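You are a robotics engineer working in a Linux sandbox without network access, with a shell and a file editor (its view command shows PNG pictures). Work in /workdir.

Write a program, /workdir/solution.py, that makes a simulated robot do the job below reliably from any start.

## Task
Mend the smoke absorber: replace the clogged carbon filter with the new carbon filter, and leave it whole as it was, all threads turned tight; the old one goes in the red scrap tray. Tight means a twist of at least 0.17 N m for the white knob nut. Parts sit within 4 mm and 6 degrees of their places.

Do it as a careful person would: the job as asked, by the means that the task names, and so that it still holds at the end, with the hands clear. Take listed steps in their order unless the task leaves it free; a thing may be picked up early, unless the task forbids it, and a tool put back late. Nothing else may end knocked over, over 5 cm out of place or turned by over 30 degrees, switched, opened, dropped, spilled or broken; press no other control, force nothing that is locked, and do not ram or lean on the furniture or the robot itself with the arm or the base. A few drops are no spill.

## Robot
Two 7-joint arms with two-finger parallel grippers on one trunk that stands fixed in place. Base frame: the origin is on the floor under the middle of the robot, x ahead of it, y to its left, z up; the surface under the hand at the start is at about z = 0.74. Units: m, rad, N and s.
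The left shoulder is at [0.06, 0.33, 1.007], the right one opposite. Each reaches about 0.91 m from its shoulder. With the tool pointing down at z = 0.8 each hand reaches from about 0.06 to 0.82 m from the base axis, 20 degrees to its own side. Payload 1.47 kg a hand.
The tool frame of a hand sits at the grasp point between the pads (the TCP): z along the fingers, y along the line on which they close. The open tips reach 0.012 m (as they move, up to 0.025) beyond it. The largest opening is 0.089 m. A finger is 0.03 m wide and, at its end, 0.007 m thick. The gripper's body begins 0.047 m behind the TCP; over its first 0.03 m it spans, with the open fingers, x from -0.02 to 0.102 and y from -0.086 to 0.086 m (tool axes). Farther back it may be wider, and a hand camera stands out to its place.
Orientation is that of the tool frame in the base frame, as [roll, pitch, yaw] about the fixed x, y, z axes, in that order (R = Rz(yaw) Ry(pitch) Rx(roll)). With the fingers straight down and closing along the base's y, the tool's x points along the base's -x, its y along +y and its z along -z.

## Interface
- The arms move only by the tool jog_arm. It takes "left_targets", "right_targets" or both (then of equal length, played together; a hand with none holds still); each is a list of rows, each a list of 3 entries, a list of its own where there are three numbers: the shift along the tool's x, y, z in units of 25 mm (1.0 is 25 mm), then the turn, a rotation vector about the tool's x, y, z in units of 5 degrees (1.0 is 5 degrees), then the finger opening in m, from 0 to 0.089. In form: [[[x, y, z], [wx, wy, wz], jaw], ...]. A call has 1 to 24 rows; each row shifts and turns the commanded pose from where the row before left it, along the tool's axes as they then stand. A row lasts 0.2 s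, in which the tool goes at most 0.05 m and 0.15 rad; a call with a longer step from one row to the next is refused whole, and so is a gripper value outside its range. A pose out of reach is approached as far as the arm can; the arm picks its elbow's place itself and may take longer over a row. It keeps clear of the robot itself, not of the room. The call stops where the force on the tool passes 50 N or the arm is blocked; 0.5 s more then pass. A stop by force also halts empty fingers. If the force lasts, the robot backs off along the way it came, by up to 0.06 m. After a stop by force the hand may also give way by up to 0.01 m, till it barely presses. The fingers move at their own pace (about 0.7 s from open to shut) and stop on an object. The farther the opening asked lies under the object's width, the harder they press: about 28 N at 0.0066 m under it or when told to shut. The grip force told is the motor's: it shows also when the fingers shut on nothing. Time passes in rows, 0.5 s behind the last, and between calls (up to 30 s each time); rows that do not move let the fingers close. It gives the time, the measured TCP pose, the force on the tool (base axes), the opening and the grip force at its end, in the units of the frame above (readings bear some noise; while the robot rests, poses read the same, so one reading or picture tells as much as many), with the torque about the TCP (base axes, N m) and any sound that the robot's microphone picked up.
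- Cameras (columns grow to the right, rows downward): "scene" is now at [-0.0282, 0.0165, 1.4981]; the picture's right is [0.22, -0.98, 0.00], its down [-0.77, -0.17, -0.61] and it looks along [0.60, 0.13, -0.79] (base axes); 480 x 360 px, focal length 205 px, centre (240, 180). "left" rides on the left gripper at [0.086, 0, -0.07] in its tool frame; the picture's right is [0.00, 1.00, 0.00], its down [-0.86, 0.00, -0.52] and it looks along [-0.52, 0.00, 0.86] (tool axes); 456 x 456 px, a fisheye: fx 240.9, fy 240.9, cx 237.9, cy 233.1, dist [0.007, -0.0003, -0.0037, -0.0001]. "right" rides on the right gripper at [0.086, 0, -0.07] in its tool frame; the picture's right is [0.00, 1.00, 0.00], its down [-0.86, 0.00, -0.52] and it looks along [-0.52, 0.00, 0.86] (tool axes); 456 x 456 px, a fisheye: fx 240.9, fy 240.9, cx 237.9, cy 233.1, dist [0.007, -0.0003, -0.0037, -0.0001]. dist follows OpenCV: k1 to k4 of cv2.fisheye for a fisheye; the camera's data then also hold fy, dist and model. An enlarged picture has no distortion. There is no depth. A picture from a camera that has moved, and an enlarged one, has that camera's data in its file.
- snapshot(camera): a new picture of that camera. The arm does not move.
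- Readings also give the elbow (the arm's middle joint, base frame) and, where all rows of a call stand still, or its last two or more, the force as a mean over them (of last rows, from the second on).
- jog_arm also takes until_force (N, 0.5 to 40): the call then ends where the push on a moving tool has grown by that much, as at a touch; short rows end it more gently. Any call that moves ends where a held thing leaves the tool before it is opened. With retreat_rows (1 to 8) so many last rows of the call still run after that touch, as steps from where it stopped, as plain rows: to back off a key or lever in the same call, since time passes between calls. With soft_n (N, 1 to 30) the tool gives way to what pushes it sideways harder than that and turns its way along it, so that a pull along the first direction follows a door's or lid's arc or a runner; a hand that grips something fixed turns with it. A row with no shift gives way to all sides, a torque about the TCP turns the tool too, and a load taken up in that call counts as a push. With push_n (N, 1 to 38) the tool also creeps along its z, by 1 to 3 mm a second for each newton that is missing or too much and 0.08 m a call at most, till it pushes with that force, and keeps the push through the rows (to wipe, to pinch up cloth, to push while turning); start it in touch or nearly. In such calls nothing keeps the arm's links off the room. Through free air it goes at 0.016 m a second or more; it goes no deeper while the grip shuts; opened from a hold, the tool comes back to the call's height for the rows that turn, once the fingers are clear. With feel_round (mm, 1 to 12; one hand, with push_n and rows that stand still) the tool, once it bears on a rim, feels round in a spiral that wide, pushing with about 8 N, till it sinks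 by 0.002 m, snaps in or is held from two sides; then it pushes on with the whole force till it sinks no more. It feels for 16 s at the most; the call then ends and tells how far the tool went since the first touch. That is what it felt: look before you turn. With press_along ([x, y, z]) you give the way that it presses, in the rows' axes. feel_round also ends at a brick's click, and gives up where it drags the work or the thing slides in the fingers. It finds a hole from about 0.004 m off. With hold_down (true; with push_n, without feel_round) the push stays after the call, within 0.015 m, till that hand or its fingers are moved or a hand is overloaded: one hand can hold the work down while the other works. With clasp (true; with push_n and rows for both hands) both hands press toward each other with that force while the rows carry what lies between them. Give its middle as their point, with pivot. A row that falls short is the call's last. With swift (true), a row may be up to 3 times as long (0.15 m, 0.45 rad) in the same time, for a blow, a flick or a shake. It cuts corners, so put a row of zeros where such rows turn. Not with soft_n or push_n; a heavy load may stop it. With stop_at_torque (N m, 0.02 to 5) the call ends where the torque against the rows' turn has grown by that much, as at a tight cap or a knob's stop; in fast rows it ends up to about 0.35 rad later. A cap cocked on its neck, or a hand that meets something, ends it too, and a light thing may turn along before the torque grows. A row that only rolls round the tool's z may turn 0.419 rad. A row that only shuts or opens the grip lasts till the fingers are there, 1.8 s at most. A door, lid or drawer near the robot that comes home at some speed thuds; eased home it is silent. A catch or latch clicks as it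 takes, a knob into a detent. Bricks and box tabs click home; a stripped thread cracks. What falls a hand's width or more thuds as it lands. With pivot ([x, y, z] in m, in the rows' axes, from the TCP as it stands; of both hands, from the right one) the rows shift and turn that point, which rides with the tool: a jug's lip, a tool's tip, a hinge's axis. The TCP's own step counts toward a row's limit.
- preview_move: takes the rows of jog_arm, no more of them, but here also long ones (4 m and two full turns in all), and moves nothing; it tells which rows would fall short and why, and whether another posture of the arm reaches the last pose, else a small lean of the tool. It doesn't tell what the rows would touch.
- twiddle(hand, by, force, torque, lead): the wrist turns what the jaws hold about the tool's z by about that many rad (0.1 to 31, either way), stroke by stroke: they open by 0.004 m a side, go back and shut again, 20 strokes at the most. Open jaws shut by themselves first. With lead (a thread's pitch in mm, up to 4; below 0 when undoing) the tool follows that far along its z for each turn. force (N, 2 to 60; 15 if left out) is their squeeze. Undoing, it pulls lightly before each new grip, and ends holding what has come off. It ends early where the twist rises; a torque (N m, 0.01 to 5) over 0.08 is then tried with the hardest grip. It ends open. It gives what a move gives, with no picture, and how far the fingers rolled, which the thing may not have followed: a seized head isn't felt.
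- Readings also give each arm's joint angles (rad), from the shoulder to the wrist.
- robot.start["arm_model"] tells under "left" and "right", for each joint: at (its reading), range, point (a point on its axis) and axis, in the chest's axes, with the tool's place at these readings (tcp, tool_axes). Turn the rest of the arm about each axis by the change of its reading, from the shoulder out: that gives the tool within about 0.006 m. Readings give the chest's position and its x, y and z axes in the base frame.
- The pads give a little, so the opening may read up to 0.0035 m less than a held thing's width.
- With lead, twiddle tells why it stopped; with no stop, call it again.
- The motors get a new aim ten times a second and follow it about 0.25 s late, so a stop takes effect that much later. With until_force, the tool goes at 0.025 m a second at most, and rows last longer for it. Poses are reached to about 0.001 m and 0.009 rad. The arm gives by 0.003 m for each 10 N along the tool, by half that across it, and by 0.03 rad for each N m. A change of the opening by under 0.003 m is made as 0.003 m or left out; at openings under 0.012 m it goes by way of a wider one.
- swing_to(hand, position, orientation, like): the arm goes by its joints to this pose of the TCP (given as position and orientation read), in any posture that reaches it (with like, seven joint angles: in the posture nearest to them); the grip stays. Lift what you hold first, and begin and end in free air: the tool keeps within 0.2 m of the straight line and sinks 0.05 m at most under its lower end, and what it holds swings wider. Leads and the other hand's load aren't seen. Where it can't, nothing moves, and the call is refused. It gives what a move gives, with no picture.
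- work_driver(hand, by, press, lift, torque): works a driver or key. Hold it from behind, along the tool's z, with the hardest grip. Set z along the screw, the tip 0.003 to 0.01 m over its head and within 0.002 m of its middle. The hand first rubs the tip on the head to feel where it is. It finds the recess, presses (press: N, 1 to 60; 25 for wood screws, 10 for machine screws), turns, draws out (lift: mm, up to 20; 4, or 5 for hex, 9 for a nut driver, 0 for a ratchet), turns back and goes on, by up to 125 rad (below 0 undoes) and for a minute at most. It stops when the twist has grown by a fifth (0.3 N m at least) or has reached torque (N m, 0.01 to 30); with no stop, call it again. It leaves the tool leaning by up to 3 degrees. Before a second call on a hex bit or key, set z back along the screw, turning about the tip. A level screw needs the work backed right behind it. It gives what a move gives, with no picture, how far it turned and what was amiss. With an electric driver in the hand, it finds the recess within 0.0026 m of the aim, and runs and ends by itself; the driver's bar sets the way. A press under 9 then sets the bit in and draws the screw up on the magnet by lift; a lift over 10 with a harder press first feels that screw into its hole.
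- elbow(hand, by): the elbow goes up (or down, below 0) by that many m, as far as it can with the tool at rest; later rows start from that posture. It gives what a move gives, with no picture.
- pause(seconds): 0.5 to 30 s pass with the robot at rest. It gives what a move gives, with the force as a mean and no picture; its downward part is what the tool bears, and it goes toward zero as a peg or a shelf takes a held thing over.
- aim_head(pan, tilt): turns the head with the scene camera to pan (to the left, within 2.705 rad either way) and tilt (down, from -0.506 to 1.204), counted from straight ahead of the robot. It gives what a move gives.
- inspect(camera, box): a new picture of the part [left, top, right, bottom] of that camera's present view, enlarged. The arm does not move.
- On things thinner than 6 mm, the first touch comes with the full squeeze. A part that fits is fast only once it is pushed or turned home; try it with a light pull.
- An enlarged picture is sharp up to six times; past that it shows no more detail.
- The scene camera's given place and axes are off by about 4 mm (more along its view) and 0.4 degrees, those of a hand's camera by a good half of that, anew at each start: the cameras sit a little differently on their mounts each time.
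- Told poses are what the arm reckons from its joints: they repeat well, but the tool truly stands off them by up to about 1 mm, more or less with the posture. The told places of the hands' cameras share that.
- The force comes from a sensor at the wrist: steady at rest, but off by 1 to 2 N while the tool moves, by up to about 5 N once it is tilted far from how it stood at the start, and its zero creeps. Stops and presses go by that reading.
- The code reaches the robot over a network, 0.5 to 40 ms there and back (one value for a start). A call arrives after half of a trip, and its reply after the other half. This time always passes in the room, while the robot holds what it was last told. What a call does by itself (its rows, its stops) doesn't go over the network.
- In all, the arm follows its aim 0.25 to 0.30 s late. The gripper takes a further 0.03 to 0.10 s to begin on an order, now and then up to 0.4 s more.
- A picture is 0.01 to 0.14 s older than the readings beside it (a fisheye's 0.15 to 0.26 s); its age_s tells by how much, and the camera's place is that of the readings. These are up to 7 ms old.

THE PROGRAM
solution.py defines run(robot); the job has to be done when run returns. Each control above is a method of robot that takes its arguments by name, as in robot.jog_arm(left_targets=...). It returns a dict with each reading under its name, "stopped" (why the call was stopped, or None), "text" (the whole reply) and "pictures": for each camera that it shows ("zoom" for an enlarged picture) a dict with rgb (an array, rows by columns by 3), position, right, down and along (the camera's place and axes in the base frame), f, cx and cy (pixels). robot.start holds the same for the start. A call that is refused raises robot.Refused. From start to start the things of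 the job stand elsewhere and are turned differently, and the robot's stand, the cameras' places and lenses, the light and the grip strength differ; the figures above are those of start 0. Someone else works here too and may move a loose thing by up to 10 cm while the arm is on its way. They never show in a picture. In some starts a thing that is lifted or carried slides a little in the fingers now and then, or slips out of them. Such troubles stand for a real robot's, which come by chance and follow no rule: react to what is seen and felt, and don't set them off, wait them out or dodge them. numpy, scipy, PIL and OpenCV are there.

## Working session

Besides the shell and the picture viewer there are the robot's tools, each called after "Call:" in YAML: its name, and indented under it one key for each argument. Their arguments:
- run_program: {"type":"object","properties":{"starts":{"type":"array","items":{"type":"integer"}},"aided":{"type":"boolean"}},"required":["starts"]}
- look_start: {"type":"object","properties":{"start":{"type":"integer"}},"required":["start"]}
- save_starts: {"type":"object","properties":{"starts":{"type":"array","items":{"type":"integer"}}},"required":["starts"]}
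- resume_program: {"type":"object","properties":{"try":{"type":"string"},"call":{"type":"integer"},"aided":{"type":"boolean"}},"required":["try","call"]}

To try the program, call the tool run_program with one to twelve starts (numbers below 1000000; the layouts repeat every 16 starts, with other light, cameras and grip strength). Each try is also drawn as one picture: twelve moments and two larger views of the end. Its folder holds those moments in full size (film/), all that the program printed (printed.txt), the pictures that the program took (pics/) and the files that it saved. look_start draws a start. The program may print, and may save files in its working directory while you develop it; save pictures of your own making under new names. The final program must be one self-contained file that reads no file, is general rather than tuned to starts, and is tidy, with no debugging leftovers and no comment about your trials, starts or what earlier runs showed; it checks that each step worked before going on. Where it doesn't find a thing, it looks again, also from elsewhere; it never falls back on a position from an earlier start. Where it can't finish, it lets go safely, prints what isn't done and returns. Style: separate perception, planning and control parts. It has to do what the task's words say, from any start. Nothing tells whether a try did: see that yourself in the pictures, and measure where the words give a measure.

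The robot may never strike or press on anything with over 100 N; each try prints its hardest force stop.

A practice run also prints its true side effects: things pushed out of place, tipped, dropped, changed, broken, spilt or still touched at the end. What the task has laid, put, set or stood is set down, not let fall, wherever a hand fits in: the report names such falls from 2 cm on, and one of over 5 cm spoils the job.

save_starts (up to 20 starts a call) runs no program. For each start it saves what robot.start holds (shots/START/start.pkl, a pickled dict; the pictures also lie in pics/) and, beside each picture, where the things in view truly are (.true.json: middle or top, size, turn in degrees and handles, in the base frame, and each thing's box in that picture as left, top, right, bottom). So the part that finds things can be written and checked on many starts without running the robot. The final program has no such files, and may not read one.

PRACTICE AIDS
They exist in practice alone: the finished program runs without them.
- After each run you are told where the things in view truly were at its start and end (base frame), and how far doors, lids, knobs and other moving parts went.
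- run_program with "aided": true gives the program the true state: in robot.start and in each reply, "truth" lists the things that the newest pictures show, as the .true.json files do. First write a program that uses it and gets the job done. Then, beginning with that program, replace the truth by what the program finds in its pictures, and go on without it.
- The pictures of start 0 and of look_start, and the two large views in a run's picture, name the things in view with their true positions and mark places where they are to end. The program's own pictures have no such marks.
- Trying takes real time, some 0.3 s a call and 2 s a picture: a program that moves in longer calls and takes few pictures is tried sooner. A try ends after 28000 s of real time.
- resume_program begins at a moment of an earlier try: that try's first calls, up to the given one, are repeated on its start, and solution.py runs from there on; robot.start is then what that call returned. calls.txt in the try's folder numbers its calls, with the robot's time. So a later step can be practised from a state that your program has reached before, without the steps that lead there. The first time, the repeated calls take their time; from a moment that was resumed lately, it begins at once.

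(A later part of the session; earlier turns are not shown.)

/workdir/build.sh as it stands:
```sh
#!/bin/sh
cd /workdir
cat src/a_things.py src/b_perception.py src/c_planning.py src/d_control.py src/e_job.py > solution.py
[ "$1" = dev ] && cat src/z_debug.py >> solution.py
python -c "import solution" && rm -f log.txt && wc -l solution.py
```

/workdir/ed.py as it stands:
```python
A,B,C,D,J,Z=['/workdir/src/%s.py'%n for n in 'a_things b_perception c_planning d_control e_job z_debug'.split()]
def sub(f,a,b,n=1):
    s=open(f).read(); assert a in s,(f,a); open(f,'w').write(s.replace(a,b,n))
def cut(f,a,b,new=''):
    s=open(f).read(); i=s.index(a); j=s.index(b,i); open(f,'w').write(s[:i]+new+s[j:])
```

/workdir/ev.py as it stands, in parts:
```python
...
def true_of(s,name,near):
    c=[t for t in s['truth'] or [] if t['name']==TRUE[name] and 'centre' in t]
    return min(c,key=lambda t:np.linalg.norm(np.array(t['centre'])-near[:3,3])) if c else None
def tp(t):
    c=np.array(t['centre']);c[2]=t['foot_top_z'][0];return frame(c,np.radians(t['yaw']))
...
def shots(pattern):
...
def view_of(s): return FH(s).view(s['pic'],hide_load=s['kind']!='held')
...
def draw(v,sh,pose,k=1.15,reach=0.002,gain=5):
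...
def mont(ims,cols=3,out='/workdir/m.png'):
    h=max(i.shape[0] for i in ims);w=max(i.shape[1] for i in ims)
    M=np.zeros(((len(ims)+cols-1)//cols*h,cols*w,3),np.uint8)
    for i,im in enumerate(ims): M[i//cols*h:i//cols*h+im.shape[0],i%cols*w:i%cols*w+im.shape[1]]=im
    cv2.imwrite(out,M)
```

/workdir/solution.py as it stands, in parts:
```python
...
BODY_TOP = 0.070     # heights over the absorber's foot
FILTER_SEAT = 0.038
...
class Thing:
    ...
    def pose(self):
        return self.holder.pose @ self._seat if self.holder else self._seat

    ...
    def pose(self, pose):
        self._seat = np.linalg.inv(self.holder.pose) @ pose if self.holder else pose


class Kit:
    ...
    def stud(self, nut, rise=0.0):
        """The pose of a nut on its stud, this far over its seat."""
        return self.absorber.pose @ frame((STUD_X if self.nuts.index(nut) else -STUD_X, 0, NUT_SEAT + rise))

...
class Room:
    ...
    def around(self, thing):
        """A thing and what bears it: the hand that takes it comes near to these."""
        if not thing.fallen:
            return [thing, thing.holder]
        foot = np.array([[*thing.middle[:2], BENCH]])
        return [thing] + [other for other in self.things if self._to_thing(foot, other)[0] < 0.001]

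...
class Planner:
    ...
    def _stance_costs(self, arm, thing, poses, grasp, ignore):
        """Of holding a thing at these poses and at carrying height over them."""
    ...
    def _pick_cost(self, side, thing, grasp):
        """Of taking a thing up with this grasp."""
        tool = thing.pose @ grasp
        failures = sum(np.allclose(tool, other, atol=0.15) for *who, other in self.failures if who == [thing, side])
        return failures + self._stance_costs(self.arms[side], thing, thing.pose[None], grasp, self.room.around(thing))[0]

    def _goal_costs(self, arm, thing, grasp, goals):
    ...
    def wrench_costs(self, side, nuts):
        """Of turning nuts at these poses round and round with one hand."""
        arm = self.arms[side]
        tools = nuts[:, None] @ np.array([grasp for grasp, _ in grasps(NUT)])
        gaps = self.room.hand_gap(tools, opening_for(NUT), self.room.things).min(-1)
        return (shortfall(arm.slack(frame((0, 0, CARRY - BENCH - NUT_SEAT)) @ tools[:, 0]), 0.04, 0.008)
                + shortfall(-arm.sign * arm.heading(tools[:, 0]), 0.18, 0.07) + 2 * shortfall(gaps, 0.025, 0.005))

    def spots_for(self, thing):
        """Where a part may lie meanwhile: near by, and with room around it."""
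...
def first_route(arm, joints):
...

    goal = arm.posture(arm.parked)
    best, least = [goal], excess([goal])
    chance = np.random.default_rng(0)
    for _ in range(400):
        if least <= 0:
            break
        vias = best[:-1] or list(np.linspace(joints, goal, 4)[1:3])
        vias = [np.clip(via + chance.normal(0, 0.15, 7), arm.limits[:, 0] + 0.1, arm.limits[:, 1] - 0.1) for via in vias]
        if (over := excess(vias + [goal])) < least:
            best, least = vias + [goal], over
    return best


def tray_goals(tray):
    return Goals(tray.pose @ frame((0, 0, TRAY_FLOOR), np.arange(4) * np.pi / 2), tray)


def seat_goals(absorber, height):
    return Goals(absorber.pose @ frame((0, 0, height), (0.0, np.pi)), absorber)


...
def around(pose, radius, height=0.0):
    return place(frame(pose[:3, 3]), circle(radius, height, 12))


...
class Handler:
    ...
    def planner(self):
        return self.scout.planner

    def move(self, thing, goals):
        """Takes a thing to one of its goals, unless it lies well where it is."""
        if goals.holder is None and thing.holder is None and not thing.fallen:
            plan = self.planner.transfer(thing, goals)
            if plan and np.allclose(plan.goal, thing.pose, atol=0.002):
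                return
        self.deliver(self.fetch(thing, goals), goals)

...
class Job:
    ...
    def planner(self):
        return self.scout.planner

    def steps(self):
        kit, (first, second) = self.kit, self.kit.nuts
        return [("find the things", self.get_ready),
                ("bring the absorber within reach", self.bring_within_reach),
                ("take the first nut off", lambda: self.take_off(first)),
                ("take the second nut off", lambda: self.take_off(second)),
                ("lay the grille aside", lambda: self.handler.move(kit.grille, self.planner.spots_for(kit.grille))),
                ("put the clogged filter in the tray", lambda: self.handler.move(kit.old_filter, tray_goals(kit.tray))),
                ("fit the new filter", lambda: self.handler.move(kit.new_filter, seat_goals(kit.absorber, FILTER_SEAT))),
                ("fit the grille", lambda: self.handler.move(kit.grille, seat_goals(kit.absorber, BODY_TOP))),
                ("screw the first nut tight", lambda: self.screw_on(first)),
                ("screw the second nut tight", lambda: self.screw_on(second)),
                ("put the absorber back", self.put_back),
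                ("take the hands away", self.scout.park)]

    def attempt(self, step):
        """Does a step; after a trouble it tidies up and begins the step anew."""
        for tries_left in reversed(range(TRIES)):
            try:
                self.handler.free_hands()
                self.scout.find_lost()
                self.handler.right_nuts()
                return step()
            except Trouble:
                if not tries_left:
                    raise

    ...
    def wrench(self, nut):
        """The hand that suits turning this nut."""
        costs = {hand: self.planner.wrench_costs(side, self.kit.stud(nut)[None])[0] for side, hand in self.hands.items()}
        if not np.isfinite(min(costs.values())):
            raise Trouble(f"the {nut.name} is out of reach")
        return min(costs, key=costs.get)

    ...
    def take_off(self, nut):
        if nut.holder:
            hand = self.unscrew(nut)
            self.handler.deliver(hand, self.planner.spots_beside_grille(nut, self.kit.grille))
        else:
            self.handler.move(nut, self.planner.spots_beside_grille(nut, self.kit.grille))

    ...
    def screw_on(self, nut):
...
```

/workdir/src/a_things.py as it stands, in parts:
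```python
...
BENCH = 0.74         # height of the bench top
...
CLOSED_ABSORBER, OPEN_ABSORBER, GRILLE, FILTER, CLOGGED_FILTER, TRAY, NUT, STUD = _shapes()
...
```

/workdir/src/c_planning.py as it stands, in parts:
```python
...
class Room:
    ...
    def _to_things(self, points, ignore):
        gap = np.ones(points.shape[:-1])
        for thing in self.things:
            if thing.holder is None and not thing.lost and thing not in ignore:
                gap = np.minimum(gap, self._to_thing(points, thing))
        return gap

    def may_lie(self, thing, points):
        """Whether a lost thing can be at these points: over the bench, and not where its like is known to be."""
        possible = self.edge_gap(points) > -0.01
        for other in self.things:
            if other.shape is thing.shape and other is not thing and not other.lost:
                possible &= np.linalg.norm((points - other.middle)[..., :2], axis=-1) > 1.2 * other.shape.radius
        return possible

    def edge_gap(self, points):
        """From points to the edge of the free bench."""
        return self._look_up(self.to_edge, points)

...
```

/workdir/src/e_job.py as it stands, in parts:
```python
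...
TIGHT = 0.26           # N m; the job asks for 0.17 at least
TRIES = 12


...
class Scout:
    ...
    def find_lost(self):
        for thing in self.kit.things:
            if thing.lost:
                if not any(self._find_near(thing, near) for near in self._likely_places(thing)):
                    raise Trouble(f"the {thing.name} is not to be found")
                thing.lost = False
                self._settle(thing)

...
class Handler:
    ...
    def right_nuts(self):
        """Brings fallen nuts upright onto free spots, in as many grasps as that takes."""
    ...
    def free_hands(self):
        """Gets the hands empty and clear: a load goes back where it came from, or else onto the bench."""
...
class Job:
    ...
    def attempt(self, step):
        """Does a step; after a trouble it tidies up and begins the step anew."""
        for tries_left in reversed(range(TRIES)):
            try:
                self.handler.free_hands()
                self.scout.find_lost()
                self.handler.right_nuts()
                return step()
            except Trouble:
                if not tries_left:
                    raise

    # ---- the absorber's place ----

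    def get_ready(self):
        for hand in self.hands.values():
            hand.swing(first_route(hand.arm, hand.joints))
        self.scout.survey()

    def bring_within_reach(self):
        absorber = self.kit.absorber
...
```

```bash
cd /workdir && python - <<'E'
from ed import *
sub(C,'''        """Whether a lost thing can be at these points: over the bench, and not where its like is known to be."""
        possible = self.edge_gap(points) > -0.01
''','''        """Whether a lost thing can be at these points: on the bench or a thing, and not where its like is."""
        borne = (points[..., 2] < BENCH + 0.022) | (self._to_things(points, (thing,)) < thing.shape.radius + 0.008)
        possible = borne & (self.edge_gap(points) > -0.01)
''')
cut(J,"        for tries_left in reversed(range(TRIES)):","    # ---- the absorber's place","""        troubles = []
        while True:
            try:
                self.handler.free_hands()
                self.scout.find_lost()
                self.handler.right_nuts()
                return step()
            except Trouble as trouble:
                troubles.append(str(trouble))
                if len(troubles) == TRIES or troubles.count(troubles[-1]) == SAME_TRIES:
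                    raise

""")
sub(J,"TRIES = 12\n","TRIES, SAME_TRIES = 12, 5          # at a step: in all, and with one and the same trouble\n")
E
./build.sh dev; cat summ.py lv.sh; awk 'length>120{print FILENAME": "FNR}' src/[a-e]_*.py
```

```text
2069 solution.py
import json,pickle,numpy as np
from PIL import Image
for s in range(16):
    st=pickle.load(open(f'shots/{s}/start.pkl','rb'))
    T={}
    for c in ['scene','left','right']:
        for t in json.load(open(f'shots/{s}/pics/000_{c}.true.json'))['things']:
            T[(t['name'],tuple(t.get('centre',t.get('top'))))]=t
    print('---',s,st['left_position'],st['left_orientation'],st['right_position'],st['right_orientation'],st['head pan, tilt'], st['chest position'])
    for k,t in T.items(): print('   ',t['name'],k[1],t['size'],t['yaw'],t.get('foot_top_z'),t.get('handles',''))
st=pickle.load(open(f'shots/0/start.pkl','rb'))
for k,v in st.items():
    if k!='pictures': print(k,':',v)
for c in ['scene','left','right']:
    ims=[Image.open(f'shots/{s}/pics/000_{c}.png') for s in range(16)]
    w,h=ims[0].size
    M=Image.new('RGB',(4*w,4*h))
    for i,im in enumerate(ims): M.paste(im,((i%4)*w,(i//4)*h))
    M.save(f'm_{c}.png')
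#!/bin/sh
# lv.sh RUN [tail lines]
f=runs/$1/log.txt
tail -n ${2:-30} $f | sed -e 's/jog_a //' -e 's/q3\/7 //' -e "s/{'until_force': /uf/" -e "s/{'stop_at_torque': /st/" -e 's/stopped in row/STOP/' -e 's/(left hand)://' -e 's/(right hand)://' -e 's/  */ /g' | cut -c1-${3:-165}
src/c_planning.py: 321
src/c_planning.py: 511
src/e_job.py: 417
src/e_job.py: 465
```

```bash
cd /workdir && python - <<'E'
from ed import *
sub(C,'''        return failures + self._stance_costs(self.arms[side], thing, thing.pose[None], grasp, self.room.around(thing))[0]
''','''        stance, = self._stance_costs(self.arms[side], thing, thing.pose[None], grasp, self.room.around(thing))
        return failures + stance
''')
sub(C,'''        vias = [np.clip(via + chance.normal(0, 0.15, 7), arm.limits[:, 0] + 0.1, arm.limits[:, 1] - 0.1) for via in vias]
''','''        vias = [np.clip(via + chance.normal(0, 0.15, 7), *(arm.limits + (0.1, -0.1)).T) for via in vias]
''')
cut(J,'        kit, (first, second) = self.kit, self.kit.nuts','    def attempt','''        kit, (first, second), move = self.kit, self.kit.nuts, self.handler.move
        return [("find the things", self.get_ready),
                ("bring the absorber within reach", self.bring_within_reach),
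                ("take the first nut off", lambda: self.take_off(first)),
                ("take the second nut off", lambda: self.take_off(second)),
                ("lay the grille aside", lambda: move(kit.grille, self.planner.spots_for(kit.grille))),
                ("put the clogged filter in the tray", lambda: move(kit.old_filter, tray_goals(kit.tray))),
                ("fit the new filter", lambda: move(kit.new_filter, seat_goals(kit.absorber, FILTER_SEAT))),
                ("fit the grille", lambda: move(kit.grille, seat_goals(kit.absorber, BODY_TOP))),
                ("screw the first nut tight", lambda: self.screw_on(first)),
                ("screw the second nut tight", lambda: self.screw_on(second)),
                ("put the absorber back", self.put_back),
                ("take the hands away", self.scout.park)]

''')
sub(J,'''        costs = {hand: self.planner.wrench_costs(side, self.kit.stud(nut)[None])[0] for side, hand in self.hands.items()}
''','''        stud = self.kit.stud(nut)[None]
        costs = {hand: self.planner.wrench_costs(side, stud)[0] for side, hand in self.hands.items()}
''')
E
./build.sh dev; python -m pyflakes solution.py 2>&1 | head
```

```text
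2071 solution.py
python3.13: No module named pyflakes
```

Call:
run_program:
  starts: [32,33,34,35,36,37,38,39,40,41,42,43]
  aided: true

```text
start 32: the program ran to its end; ended at 777 s after 439 calls; force stops 0; side effects: none; picture: runs/019_start32/film.png
truly, at the start (base frame, m): smoke absorber middle [0.645, 0.164, 0.783], turned 59.0 degrees; new carbon filter middle [0.441, -0.012, 0.754], turned 164.0 degrees; absorber grille middle [0.645, 0.164, 0.822], turned 59.0 degrees; white knob nut middle [0.606, 0.101, 0.822], turned 59.0 degrees; white knob nut middle [0.684, 0.228, 0.822], turned 59.0 degrees; clogged carbon filter middle [0.645, 0.164, 0.792], turned 59.0 degrees; red scrap tray top [0.427, 0.171, 0.744], turned -5.0 degrees; leaflet middle [0.515, 0.44, 0.873], turned -6.0 degrees; scrap tray middle [0.427, 0.171, 0.754], turned -5.0 degrees
truly, at the end (base frame, m): smoke absorber middle [0.645, 0.166, 0.783], turned 59.0 degrees; new carbon filter middle [0.645, 0.166, 0.792], turned -121.0 degrees; absorber grille middle [0.645, 0.166, 0.822], turned 59.0 degrees; white knob nut middle [0.606, 0.101, 0.822], turned -15.0 degrees; white knob nut middle [0.683, 0.23, 0.822], turned 136.0 degrees; clogged carbon filter middle [0.428, 0.171, 0.758], turned 84.0 degrees; red scrap tray top [0.427, 0.171, 0.744], turned -5.0 degrees; leaflet middle [0.515, 0.44, 0.873], turned -6.0 degrees; scrap tray middle [0.427, 0.171, 0.754], turned -5.0 degrees
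truly, parts that move: brown kit box inner wall turns from 90 (shut) to 0 (open) degrees: 0 at the start, 0 to 0 on the way, 0 at the end; brown kit box left front ear turns from 90 (shut) to 0 (open) degrees: -0 at the start, -0 to -0 on the way, -0 at the end; brown kit box wall top turns from 90 (shut) to 0 (open) degrees: -0 at the start, -0 to -0 on the way, -0 at the end; brown kit box front wall turns from 90 (shut) to 0 (open) degrees: -0 at the start, -0 to -0 on the way, -0 at the end; brown kit box right front ear turns from 90 (shut) to 0 (open) degrees: -0 at the start, -0 to -0 on the way, -0 at the end
The smoke absorber is mended.

start 33: the program ran to its end; ended at 283 s after 174 calls; force stops 0; side effects: none; picture: runs/019_start33/film.png
truly, at the start (base frame, m): smoke absorber middle [0.684, -0.016, 0.783], turned 35.0 degrees; new carbon filter middle [0.446, -0.105, 0.754], turned 12.0 degrees; absorber grille middle [0.684, -0.016, 0.822], turned 35.0 degrees; white knob nut middle [0.623, -0.059, 0.822], turned 35.0 degrees; white knob nut middle [0.746, 0.027, 0.822], turned 35.0 degrees; clogged carbon filter middle [0.684, -0.016, 0.792], turned 35.0 degrees; red scrap tray top [0.4, 0.085, 0.744], turned 0.0 degrees; scrap tray middle [0.4, 0.085, 0.754], turned 0.0 degrees; leaflet middle [0.647, 0.345, 0.873], turned 3.0 degrees
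truly, at the end (base frame, m): smoke absorber middle [0.624, 0.033, 0.783], turned 35.0 degrees; new carbon filter middle [0.446, -0.105, 0.754], turned 12.0 degrees; absorber grille middle [0.624, 0.033, 0.822], turned 35.0 degrees; white knob nut middle [0.563, -0.009, 0.822], turned 35.0 degrees; white knob nut middle [0.686, 0.076, 0.822], turned 35.0 degrees; clogged carbon filter middle [0.624, 0.033, 0.792], turned 35.0 degrees; red scrap tray top [0.4, 0.085, 0.744], turned 0.0 degrees; scrap tray middle [0.4, 0.085, 0.754], turned 0.0 degrees; leaflet middle [0.647, 0.345, 0.873], turned 3.0 degrees; pulse tester middle [0.985, 0.04, 0.75], turned 80.0 degrees; servo motor middle [0.984, -0.077, 0.75], turned 12.0 degrees
truly, parts that move: brown kit box inner wall turns from 90 (shut) to 0 (open) degrees: 0 at the start, 0 to 0 on the way, 0 at the end; brown kit box wall top turns from 90 (shut) to 0 (open) degrees: -0 at the start, -0 to -0 on the way, -0 at the end
Stopped, since the smoke absorber is not at its place. Not done: take the first nut off; take the second nut off; lay the grille aside; put the clogged filter in the tray; fit the new filter; fit the grille; screw the first nut tight; screw the second nut tight; put the absorber back; take the hands away.

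start 34: the program ran to its end; ended at 750 s after 417 calls; force stops 0; side effects: none; picture: runs/019_start34/film.png
truly, at the start (base frame, m): smoke absorber middle [0.696, -0.044, 0.783], turned -53.0 degrees; new carbon filter middle [0.438, -0.094, 0.754], turned -102.0 degrees; absorber grille middle [0.696, -0.044, 0.822], turned -53.0 degrees; white knob nut middle [0.651, 0.016, 0.822], turned -53.0 degrees; white knob nut middle [0.742, -0.104, 0.822], turned -53.0 degrees; clogged carbon filter middle [0.696, -0.044, 0.792], turned -53.0 degrees; red scrap tray top [0.45, 0.085, 0.744], turned 0.0 degrees; scrap tray middle [0.45, 0.085, 0.754], turned 0.0 degrees; leaflet middle [0.622, 0.32, 0.873], turned 1.0 degrees
truly, at the end (base frame, m): smoke absorber middle [0.696, -0.043, 0.783], turned -53.0 degrees; new carbon filter middle [0.696, -0.043, 0.792], turned -53.0 degrees; absorber grille middle [0.697, -0.043, 0.822], turned -53.0 degrees; white knob nut middle [0.651, 0.017, 0.822], turned -94.0 degrees; white knob nut middle [0.742, -0.103, 0.822], turned 100.0 degrees; clogged carbon filter middle [0.451, 0.086, 0.758], turned -90.0 degrees; red scrap tray top [0.45, 0.085, 0.744], turned 0.0 degrees; leaflet middle [0.622, 0.32, 0.873], turned 1.0 degrees; scrap tray middle [0.45, 0.085, 0.754], turned 0.0 degrees
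truly, parts that move: brown kit box inner wall turns from 90 (shut) to 0 (open) degrees: 0 at the start, 0 to 0 on the way, 0 at the end; brown kit box wall top turns from 90 (shut) to 0 (open) degrees: -0 at the start, -0 to -0 on the way, -0 at the end; brown kit box left front ear turns from 90 (shut) to 0 (open) degrees: -0 at the start, -0 to -0 on the way, -0 at the end; brown kit box front wall turns from 90 (shut) to 0 (open) degrees: -0 at the start, -0 to -0 on the way, -0 at the end
The smoke absorber is mended.

start 35: the program ran to its end; ended at 887 s after 516 calls; force stops 0; side effects: none; picture: runs/019_start35/film.png
truly, at the start (base frame, m): smoke absorber middle [0.671, 0.12, 0.783], turned 0.0 degrees; new carbon filter middle [0.454, -0.064, 0.754], turned 132.0 degrees; absorber grille middle [0.671, 0.12, 0.822], turned 0.0 degrees; white knob nut middle [0.596, 0.12, 0.822], turned 0.0 degrees; white knob nut middle [0.746, 0.12, 0.822], turned 0.0 degrees; clogged carbon filter middle [0.671, 0.12, 0.792], turned 0.0 degrees; red scrap tray top [0.679, -0.088, 0.744], turned 109.0 degrees; scrap tray middle [0.679, -0.088, 0.754], turned 109.0 degrees; leaflet middle [0.683, 0.325, 0.873], turned 5.0 degrees
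truly, at the end (base frame, m): smoke absorber middle [0.67, 0.121, 0.783], turned 0.0 degrees; new carbon filter middle [0.67, 0.121, 0.792], turned -180.0 degrees; absorber grille middle [0.671, 0.12, 0.822], turned 0.0 degrees; white knob nut middle [0.595, 0.12, 0.822], turned 91.0 degrees; white knob nut middle [0.745, 0.121, 0.822], turned -74.0 degrees; clogged carbon filter middle [0.679, -0.088, 0.758], turned 19.0 degrees; red scrap tray top [0.679, -0.088, 0.744], turned 109.0 degrees; leaflet middle [0.683, 0.325, 0.873], turned 5.0 degrees
truly, parts that move: brown kit box inner wall turns from 90 (shut) to 0 (open) degrees: 0 at the start, 0 to 0 on the way, 0 at the end; brown kit box wall top turns from 90 (shut) to 0 (open) degrees: -0 at the start, -0 to -0 on the way, -0 at the end; brown kit box left front ear turns from 90 (shut) to 0 (open) degrees: -0 at the start, -0 to -0 on the way, -0 at the end; brown kit box front wall turns from 90 (shut) to 0 (open) degrees: -0 at the start, -0 to -0 on the way, -0 at the end; brown kit box right front ear turns from 90 (shut) to 0 (open) degrees: -0 at the start, -0 to -0 on the way, -0 at the end
The smoke absorber is mended.

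start 36: the program ran to its end; ended at 824 s after 460 calls; force stops 0; side effects: none; picture: runs/019_start36/film.png
truly, at the start (base frame, m): smoke absorber middle [0.698, 0.046, 0.783], turned 52.0 degrees; new carbon filter middle [0.489, -0.107, 0.754], turned -23.0 degrees; absorber grille middle [0.698, 0.046, 0.822], turned 52.0 degrees; white knob nut middle [0.651, -0.013, 0.822], turned 52.0 degrees; white knob nut middle [0.745, 0.105, 0.822], turned 52.0 degrees; clogged carbon filter middle [0.698, 0.046, 0.792], turned 52.0 degrees; red scrap tray top [0.45, 0.085, 0.744], turned 0.0 degrees; scrap tray middle [0.45, 0.085, 0.754], turned 0.0 degrees; leaflet middle [0.674, 0.324, 0.873], turned 10.0 degrees
truly, at the end (base frame, m): smoke absorber middle [0.699, 0.046, 0.783], turned 52.0 degrees; new carbon filter middle [0.699, 0.045, 0.792], turned 51.0 degrees; absorber grille middle [0.699, 0.046, 0.822], turned 52.0 degrees; white knob nut middle [0.652, -0.013, 0.822], turned 3.0 degrees; white knob nut middle [0.745, 0.104, 0.822], turned -20.0 degrees; clogged carbon filter middle [0.451, 0.084, 0.758], turned 90.0 degrees; red scrap tray top [0.45, 0.085, 0.744], turned 0.0 degrees; leaflet middle [0.674, 0.324, 0.873], turned 10.0 degrees; scrap tray middle [0.45, 0.085, 0.754], turned 0.0 degrees
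truly, parts that move: brown kit box inner wall turns from 90 (shut) to 0 (open) degrees: 0 at the start, 0 to 0 on the way, 0 at the end; brown kit box wall top turns from 90 (shut) to 0 (open) degrees: -0 at the start, -0 to -0 on the way, -0 at the end; brown kit box right front ear turns from 90 (shut) to 0 (open) degrees: -0 at the start, -0 to -0 on the way, -0 at the end; brown kit box front wall turns from 90 (shut) to 0 (open) degrees: -0 at the start, -0 to -0 on the way, -0 at the end
The smoke absorber is mended.

start 37: the program ran to its end; ended at 794 s after 450 calls; force stops 0; side effects: none; picture: runs/019_start37/film.png
truly, at the start (base frame, m): smoke absorber middle [0.681, -0.047, 0.783], turned -16.0 degrees; new carbon filter middle [0.45, -0.099, 0.754], turned 69.0 degrees; absorber grille middle [0.681, -0.047, 0.822], turned -16.0 degrees; white knob nut middle [0.608, -0.026, 0.822], turned -16.0 degrees; white knob nut middle [0.753, -0.067, 0.822], turned -16.0 degrees; clogged carbon filter middle [0.681, -0.047, 0.792], turned -16.0 degrees; red scrap tray top [0.45, 0.085, 0.744], turned 0.0 degrees; scrap tray middle [0.45, 0.085, 0.754], turned 0.0 degrees; leaflet middle [0.717, 0.32, 0.873], turned 6.0 degrees
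truly, at the end (base frame, m): smoke absorber middle [0.68, -0.047, 0.783], turned -15.0 degrees; new carbon filter middle [0.681, -0.047, 0.792], turned -15.0 degrees; absorber grille middle [0.68, -0.047, 0.822], turned -15.0 degrees; white knob nut middle [0.608, -0.027, 0.822], turned -167.0 degrees; white knob nut middle [0.753, -0.067, 0.822], turned -47.0 degrees; clogged carbon filter middle [0.45, 0.085, 0.758], turned 0.0 degrees; red scrap tray top [0.45, 0.085, 0.744], turned 0.0 degrees; scrap tray middle [0.45, 0.085, 0.754], turned 0.0 degrees
truly, parts that move: brown kit box inner wall turns from 90 (shut) to 0 (open) degrees: 0 at the start, 0 to 0 on the way, 0 at the end; brown kit box right front ear turns from 90 (shut) to 0 (open) degrees: -0 at the start, -0 to -0 on the way, -0 at the end; brown kit box wall top turns from 90 (shut) to 0 (open) degrees: -0 at the start, -0 to -0 on the way, -0 at the end
The smoke absorber is mended.

start 38: the program ran to its end; ended at 711 s after 408 calls; force stops 0; side effects: none; picture: runs/019_start38/film.png
truly, at the start (base frame, m): smoke absorber middle [0.669, 0.042, 0.783], turned 30.0 degrees; new carbon filter middle [0.403, -0.105, 0.754], turned 113.0 degrees; absorber grille middle [0.669, 0.042, 0.822], turned 30.0 degrees; white knob nut middle [0.604, 0.004, 0.822], turned 30.0 degrees; white knob nut middle [0.734, 0.08, 0.822], turned 30.0 degrees; clogged carbon filter middle [0.669, 0.042, 0.792], turned 30.0 degrees; red scrap tray top [0.4, 0.085, 0.744], turned 0.0 degrees; leaflet middle [0.557, 0.344, 0.873], turned 5.0 degrees; scrap tray middle [0.4, 0.085, 0.754], turned 0.0 degrees
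truly, at the end (base frame, m): smoke absorber middle [0.67, 0.041, 0.783], turned 30.0 degrees; new carbon filter middle [0.67, 0.041, 0.792], turned 30.0 degrees; absorber grille middle [0.67, 0.041, 0.822], turned 30.0 degrees; white knob nut middle [0.605, 0.003, 0.822], turned -41.0 degrees; white knob nut middle [0.735, 0.078, 0.822], turned -43.0 degrees; clogged carbon filter middle [0.401, 0.085, 0.758], turned 0.0 degrees; red scrap tray top [0.4, 0.085, 0.744], turned 0.0 degrees; leaflet middle [0.557, 0.344, 0.873], turned 5.0 degrees; scrap tray middle [0.4, 0.085, 0.754], turned 0.0 degrees
truly, parts that move: brown kit box inner wall turns from 90 (shut) to 0 (open) degrees: 0 at the start, 0 to 0 on the way, 0 at the end; brown kit box wall top turns from 90 (shut) to 0 (open) degrees: -0 at the start, -0 to -0 on the way, -0 at the end; brown kit box left front ear turns from 90 (shut) to 0 (open) degrees: -0 at the start, -0 to -0 on the way, -0 at the end; brown kit box front wall turns from 90 (shut) to 0 (open) degrees: -0 at the start, -0 to -0 on the way, -0 at the end; brown kit box right front ear turns from 90 (shut) to 0 (open) degrees: -0 at the start, -0 to -0 on the way, -0 at the end
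The smoke absorber is mended.

start 39: the program ran to its end; ended at 749 s after 438 calls; force stops 0; side effects: none; picture: runs/019_start39/film.png
truly, at the start (base frame, m): smoke absorber middle [0.669, 0.074, 0.783], turned 26.0 degrees; new carbon filter middle [0.407, -0.11, 0.754], turned 10.0 degrees; absorber grille middle [0.669, 0.074, 0.822], turned 26.0 degrees; white knob nut middle [0.601, 0.042, 0.822], turned 26.0 degrees; white knob nut middle [0.736, 0.107, 0.822], turned 26.0 degrees; clogged carbon filter middle [0.669, 0.074, 0.792], turned 26.0 degrees; red scrap tray top [0.4, 0.085, 0.744], turned 0.0 degrees; leaflet middle [0.564, 0.347, 0.873], turned -2.0 degrees; scrap tray middle [0.4, 0.085, 0.754], turned 0.0 degrees
truly, at the end (base frame, m): smoke absorber middle [0.668, 0.074, 0.783], turned 26.0 degrees; new carbon filter middle [0.669, 0.075, 0.792], turned 26.0 degrees; absorber grille middle [0.669, 0.074, 0.822], turned 26.0 degrees; white knob nut middle [0.601, 0.041, 0.822], turned 68.0 degrees; white knob nut middle [0.736, 0.107, 0.822], turned -50.0 degrees; clogged carbon filter middle [0.4, 0.085, 0.758], turned 0.0 degrees; red scrap tray top [0.4, 0.085, 0.744], turned 0.0 degrees; leaflet middle [0.564, 0.347, 0.873], turned -2.0 degrees; scrap tray middle [0.4, 0.085, 0.754], turned 0.0 degrees
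truly, parts that move: brown kit box inner wall turns from 90 (shut) to 0 (open) degrees: 0 at the start, 0 to 0 on the way, 0 at the end; brown kit box wall top turns from 90 (shut) to 0 (open) degrees: -0 at the start, -0 to -0 on the way, -0 at the end; brown kit box left front ear turns from 90 (shut) to 0 (open) degrees: -0 at the start, -0 to -0 on the way, -0 at the end; brown kit box front wall turns from 90 (shut) to 0 (open) degrees: -0 at the start, -0 to -0 on the way, -0 at the end; brown kit box right front ear turns from 90 (shut) to 0 (open) degrees: -0 at the start, -0 to -0 on the way, -0 at the end
The smoke absorber is mended.

start 40: the program ran to its end; ended at 719 s after 415 calls; force stops 0; side effects: none; picture: runs/019_start40/film.png
truly, at the start (base frame, m): smoke absorber middle [0.702, -0.13, 0.783], turned -68.0 degrees; new carbon filter middle [0.58, 0.228, 0.754], turned -83.0 degrees; absorber grille middle [0.702, -0.13, 0.822], turned -68.0 degrees; white knob nut middle [0.675, -0.06, 0.822], turned -68.0 degrees; white knob nut middle [0.73, -0.2, 0.822], turned -68.0 degrees; clogged carbon filter middle [0.702, -0.13, 0.792], turned -68.0 degrees; red scrap tray top [0.781, 0.124, 0.744], turned -150.0 degrees; servo motor middle [0.623, -0.385, 0.75], turned -78.0 degrees; scrap tray middle [0.781, 0.124, 0.754], turned -150.0 degrees
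truly, at the end (base frame, m): smoke absorber middle [0.702, -0.13, 0.783], turned -69.0 degrees; new carbon filter middle [0.702, -0.13, 0.792], turned -68.0 degrees; absorber grille middle [0.702, -0.13, 0.822], turned -68.0 degrees; white knob nut middle [0.675, -0.06, 0.822], turned 178.0 degrees; white knob nut middle [0.729, -0.2, 0.822], turned 105.0 degrees; clogged carbon filter middle [0.782, 0.124, 0.758], turned -60.0 degrees; red scrap tray top [0.781, 0.124, 0.744], turned -150.0 degrees
truly, parts that move: brown kit box inner wall turns from 90 (shut) to 0 (open) degrees: 0 at the start, 0 to 0 on the way, 0 at the end; brown kit box right front ear turns from 90 (shut) to 0 (open) degrees: -0 at the start, -0 to -0 on the way, -0 at the end; brown kit box wall top turns from 90 (shut) to 0 (open) degrees: -0 at the start, -0 to -0 on the way, -0 at the end; brown kit box front wall turns from 90 (shut) to 0 (open) degrees: -0 at the start, -0 to -0 on the way, -0 at the end; brown kit box left front ear turns from 90 (shut) to 0 (open) degrees: -0 at the start, -0 to -0 on the way, -0 at the end; brown kit box right side turns from 90 (shut) to 0 (open) degrees: 0 at the start, 0 to 0 on the way, 0 at the end
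The smoke absorber is mended.

start 41: the program ran to its end; ended at 751 s after 430 calls; force stops 0; side effects: none; picture: runs/019_start41/film.png
truly, at the start (base frame, m): smoke absorber middle [0.682, 0.062, 0.783], turned -5.0 degrees; new carbon filter middle [0.486, -0.11, 0.754], turned 170.0 degrees; absorber grille middle [0.682, 0.062, 0.822], turned -5.0 degrees; white knob nut middle [0.607, 0.068, 0.822], turned -5.0 degrees; clogged carbon filter middle [0.682, 0.062, 0.792], turned -5.0 degrees; red scrap tray top [0.4, 0.085, 0.744], turned 0.0 degrees; leaflet middle [0.625, 0.364, 0.873], turned 1.0 degrees; scrap tray middle [0.4, 0.085, 0.754], turned 0.0 degrees
truly, at the end (base frame, m): smoke absorber middle [0.682, 0.062, 0.783], turned -5.0 degrees; new carbon filter middle [0.682, 0.062, 0.792], turned 175.0 degrees; absorber grille middle [0.682, 0.062, 0.822], turned -5.0 degrees; white knob nut middle [0.608, 0.068, 0.822], turned -78.0 degrees; white knob nut middle [0.757, 0.056, 0.822], turned -75.0 degrees; clogged carbon filter middle [0.4, 0.086, 0.758], turned 0.0 degrees; red scrap tray top [0.4, 0.085, 0.744], turned 0.0 degrees; leaflet middle [0.625, 0.364, 0.873], turned 1.0 degrees; scrap tray middle [0.4, 0.085, 0.754], turned 0.0 degrees
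truly, parts that move: brown kit box inner wall turns from 90 (shut) to 0 (open) degrees: 0 at the start, 0 to 0 on the way, 0 at the end; brown kit box wall top turns from 90 (shut) to 0 (open) degrees: -0 at the start, -0 to -0 on the way, -0 at the end; brown kit box left front ear turns from 90 (shut) to 0 (open) degrees: -0 at the start, -0 to -0 on the way, -0 at the end; brown kit box front wall turns from 90 (shut) to 0 (open) degrees: -0 at the start, -0 to -0 on the way, -0 at the end
The smoke absorber is mended.

start 42: the program ran to its end; ended at 732 s after 424 calls; force stops 0; side effects: none; picture: runs/019_start42/film.png
truly, at the start (base frame, m): smoke absorber middle [0.679, -0.048, 0.783], turned -19.0 degrees; new carbon filter middle [0.674, 0.138, 0.754], turned 4.0 degrees; absorber grille middle [0.679, -0.048, 0.822], turned -19.0 degrees; white knob nut middle [0.608, -0.024, 0.822], turned -19.0 degrees; white knob nut middle [0.75, -0.072, 0.822], turned -19.0 degrees; clogged carbon filter middle [0.679, -0.048, 0.792], turned -19.0 degrees; red scrap tray top [0.372, -0.07, 0.744], turned 87.0 degrees; scrap tray middle [0.372, -0.07, 0.754], turned 87.0 degrees; leaflet middle [0.595, 0.349, 0.873], turned 6.0 degrees
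truly, at the end (base frame, m): smoke absorber middle [0.68, -0.048, 0.783], turned -19.0 degrees; new carbon filter middle [0.68, -0.048, 0.792], turned -19.0 degrees; absorber grille middle [0.679, -0.048, 0.822], turned -19.0 degrees; white knob nut middle [0.609, -0.024, 0.822], turned -88.0 degrees; white knob nut middle [0.751, -0.072, 0.822], turned -56.0 degrees; clogged carbon filter middle [0.373, -0.069, 0.758], turned -3.0 degrees; red scrap tray top [0.372, -0.07, 0.744], turned 87.0 degrees; leaflet middle [0.595, 0.349, 0.873], turned 6.0 degrees; scrap tray middle [0.372, -0.07, 0.754], turned 87.0 degrees
truly, parts that move: brown kit box inner wall turns from 90 (shut) to 0 (open) degrees: 0 at the start, 0 to 0 on the way, 0 at the end; brown kit box wall top turns from 90 (shut) to 0 (open) degrees: -0 at the start, -0 to -0 on the way, -0 at the end; brown kit box right front ear turns from 90 (shut) to 0 (open) degrees: -0 at the start, -0 to -0 on the way, -0 at the end; brown kit box front wall turns from 90 (shut) to 0 (open) degrees: -0 at the start, -0 to -0 on the way, -0 at the end
The smoke absorber is mended.

start 43: the program ran to its end; ended at 669 s after 385 calls; force stops 0; side effects: none; picture: runs/019_start43/film.png
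truly, at the start (base frame, m): smoke absorber middle [0.681, 0.117, 0.783], turned -31.0 degrees; new carbon filter middle [0.431, -0.092, 0.754], turned -15.0 degrees; absorber grille middle [0.681, 0.117, 0.822], turned -31.0 degrees; white knob nut middle [0.617, 0.156, 0.822], turned -31.0 degrees; white knob nut middle [0.745, 0.078, 0.822], turned -31.0 degrees; clogged carbon filter middle [0.681, 0.117, 0.792], turned -31.0 degrees; red scrap tray top [0.4, 0.085, 0.744], turned 0.0 degrees; leaflet middle [0.523, 0.34, 0.873], turned 0.0 degrees; scrap tray middle [0.4, 0.085, 0.754], turned 0.0 degrees
truly, at the end (base frame, m): smoke absorber middle [0.682, 0.117, 0.783], turned -31.0 degrees; new carbon filter middle [0.682, 0.117, 0.792], turned -32.0 degrees; absorber grille middle [0.682, 0.117, 0.822], turned -32.0 degrees; white knob nut middle [0.618, 0.156, 0.822], turned -108.0 degrees; white knob nut middle [0.746, 0.078, 0.822], turned -111.0 degrees; clogged carbon filter middle [0.4, 0.085, 0.758], turned 0.0 degrees; red scrap tray top [0.4, 0.085, 0.744], turned 0.0 degrees; leaflet middle [0.523, 0.34, 0.873], turned 0.0 degrees; scrap tray middle [0.4, 0.085, 0.754], turned 0.0 degrees
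truly, parts that move: brown kit box inner wall turns from 90 (shut) to 0 (open) degrees: 0 at the start, 0 to 0 on the way, 0 at the end; brown kit box wall top turns from 90 (shut) to 0 (open) degrees: -0 at the start, -0 to -0 on the way, -0 at the end; brown kit box left front ear turns from 90 (shut) to 0 (open) degrees: -0 at the start, -0 to -0 on the way, -0 at the end; brown kit box front wall turns from 90 (shut) to 0 (open) degrees: -0 at the start, -0 to -0 on the way, -0 at the end
The smoke absorber is mended.
```

```bash
cd /workdir && grep -vE '^  [0-9]' runs/019_start33/log.txt | cut -c1-150 | sed -n 1,75p; for i in 32 34 35 36 37 38 39 40 41 42 43; do echo $i $(grep -E 'TROUBLE|EVENT' runs/019_start$i/log.txt | cut -c1-100); done
```

```text
GET_READY
SURVEY
  picture 0 scene
    search CLOSED_ABSORBER r0.45 [0.73 0.54 0.38] d[ 31.19 -24.95]
    search TRAY r0.45 [0.89 0.34 0.24] d[-251.86   78.97]
    search FILTER r0.45 [0.92 0.4  0.32] d[-205.69 -112.19]
    fit FILTER sup1.00 n42 d[-2.56  1.24 -0.  ][0.   0.   0.23] 
BRING_WITHIN_REACH
  picture 1 right
    search CLOSED_ABSORBER r0.07 [0.82 0.13 0.13] d[ 4.16 10.4 ]
    fit CLOSED_ABSORBER sup0.92 n105 d[ 0.44 -1.26  0.04][ 0.    0.   -0.66] 
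SIGHT right smoke absorber True  err[-2.44 -0.67] dz0.0 yaw0 tilt0 mytilt0
  picture 2 right
    search CLOSED_ABSORBER r0.07 [0.83 0.14 0.14] d[-2.08 -4.16]
    fit CLOSED_ABSORBER sup0.91 n103 d[-0.2   1.11  0.03][-0. -0.  0.] 
SIGHT right smoke absorber True  err[0.43 2.69] dz0.0 yaw0 tilt0 mytilt0
  picture 3 right
    search CLOSED_ABSORBER r0.07 [0.8  0.26 0.26] d[-2.08  4.16]
    fit CLOSED_ABSORBER sup0.88 n72 d[ 0.46 -0.44  0.03][-0.    0.    0.08] 
SIGHT right smoke absorber True  err[ 1.89 -1.36] dz0.0 yaw0 tilt0 mytilt0
    fit CLOSED_ABSORBER sup0.92 n208 d[ 0.7  -2.46  0.01][-0.    0.   -0.09] mount[-0.38  1.83  1.81][-0.01  0.05  0.04]
MOVE smoke absorber
_PICK smoke absorber
LOCATE right smoke absorber
  picture 4 right
    search CLOSED_ABSORBER r0.07 [0.77 0.13 0.13] d[0. 0.]
    fit CLOSED_ABSORBER sup0.89 n82 d[0.17 0.07 0.11][ 0.    0.   -0.01] 
SIGHT right smoke absorber True  err[-0.19  0.1 ] dz0.0 yaw0 tilt0 mytilt0
REACH right smoke absorber
LIFT_OFF right
DELIVER right
LINE_UP right
LOWER right
LOWERED True over-0.5 smoke absorber (None,)
LOCATE right smoke absorber
  picture 5 right
    search CLOSED_ABSORBER r0.07 [0.7  0.09 0.09] d[0. 0.]
    fit CLOSED_ABSORBER sup0.82 n75 d[-0.14 -0.04  0.03][0.   0.   0.05] 
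SIGHT right smoke absorber True  err[-0.   -0.64] dz0.0 yaw0 tilt0 mytilt0
TAKE_OFF first nut
UNSCREW first nut
REACH_FOR first nut
LOCATE left first nut
  picture 6 left
    search CLOSED_ABSORBER r0.07 [0.49 0.06 0.06] d[4.16 0.  ]
    fit CLOSED_ABSORBER sup0.61 n50 d[-0.7   0.19  0.09][-0.   -0.   -0.12] 
SIGHT left smoke absorber True  err[-3.48 -0.39] dz0.0 yaw0 tilt0 mytilt0
  picture 7 left
    search CLOSED_ABSORBER r0.07 [ 0.32 -0.08 -0.08] d[ 0.   27.03]
    fit CLOSED_ABSORBER sup0.13 n15 d[-0.29 -0.55  0.  ][ 0.   -0.   -0.93] 
    fit CLOSED_ABSORBER sup0.00 n0 d[-0.55 -0.2   0.  ][ 0.  -0.  -0.2] 
    fit CLOSED_ABSORBER sup0.00 n0 d[-0.55 -0.2   0.  ][ 0.  -0.  -0.2] 
SIGHT left smoke absorber False  err[-3.48 -0.39] dz0.0 yaw0 tilt0 mytilt0
TROUBLE in locate the smoke absorber is not at its place
_FIND_NEAR smoke absorber
  picture 8 right
  picture 9 right
  picture 10 right
    search CLOSED_ABSORBER r0.13 [0.77 0.39 0.3 ] d[-4.16  2.08]
EXAMINE right smoke absorber
  picture 11 right
  picture 12 right
  picture 13 right
    fallen CLOSED_ABSORBER True sup/n [  0.88 181.  ]
EXAMINED right smoke absorber True err[-0.05 -0.61] dz-0.2 yaw0 tilt0 mytilt0 [623.32  35.47 777.25]
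TAKE_OFF first nut
UNSCREW first nut
REACH_FOR first nut
LOCATE left first nut
  picture 14 left
    search CLOSED_ABSORBER r0.07 [0.49 0.06 0.06] d[4.16 0.  ]
    fit CLOSED_ABSORBER sup0.62 n51 d[-0.84  0.01  0.07][-0.    0.   -0.15] 
SIGHT left smoke absorber True  err[-3.46 -0.08] dz0.0 yaw0 tilt0 mytilt0
  picture 15 left
    search CLOSED_ABSORBER r0.07 [ 0.32 -0.08 -0.08] d[ 0.   27.03]
32 EVENT white knob nut moved [744. 269. 747.] -> [778. 334. 747.] tilt 0 TROUBLE in _pick the fingers missed the second nut TROUBLE in locate the second nut is not at its place
34
35 TROUBLE in lift_off the new filter slipped out of the fingers EVENT white knob nut moved [436. 99. 747.] -> [450. 183. 747.] tilt 0 TROUBLE in _pick the fingers missed the first nut TROUBLE in locate the first nut is not at its place
36 TROUBLE in lift_off the new filter slipped out of the fingers TROUBLE in line_up the second nut has slid in the fingers
37 TROUBLE in line_up the first nut has slid in the fingers TROUBLE in line_up there is no way to bring the first nut to its place
38
39
40
41 TROUBLE in lower the grille slipped out of the fingers
42
43
```

```bash
cd /workdir && cat > t12.py <<'E'
from ev import *
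r=sys.argv[1]; P=pickle.load(open(f'runs/{r}/shots.pkl','rb'))
ims=[]
for k in map(int,sys.argv[2:]):
    s=P[k]; s['kind']='x'; v=view_of(s)
    t=true_of(s,'smoke absorber',s['things']['smoke absorber']); pose=tp(t) if t else s['things']['smoke absorber']
    im=draw(v,CLOSED_ABSORBER,pose,k=1,reach=0.004,gain=1)
    c=np.dstack([v.classes['blue'],v.classes['green'],v.classes['grey']])*255
    ims+=[cv2.resize(im,None,fx=400/max(im.shape),fy=400/max(im.shape)),cv2.resize(c.astype(np.uint8),None,fx=400/max(im.shape),fy=400/max(im.shape))]
mont(ims,4)
E
python t12.py 019_start33 5 6 7 3
```

```text
(no output)
```

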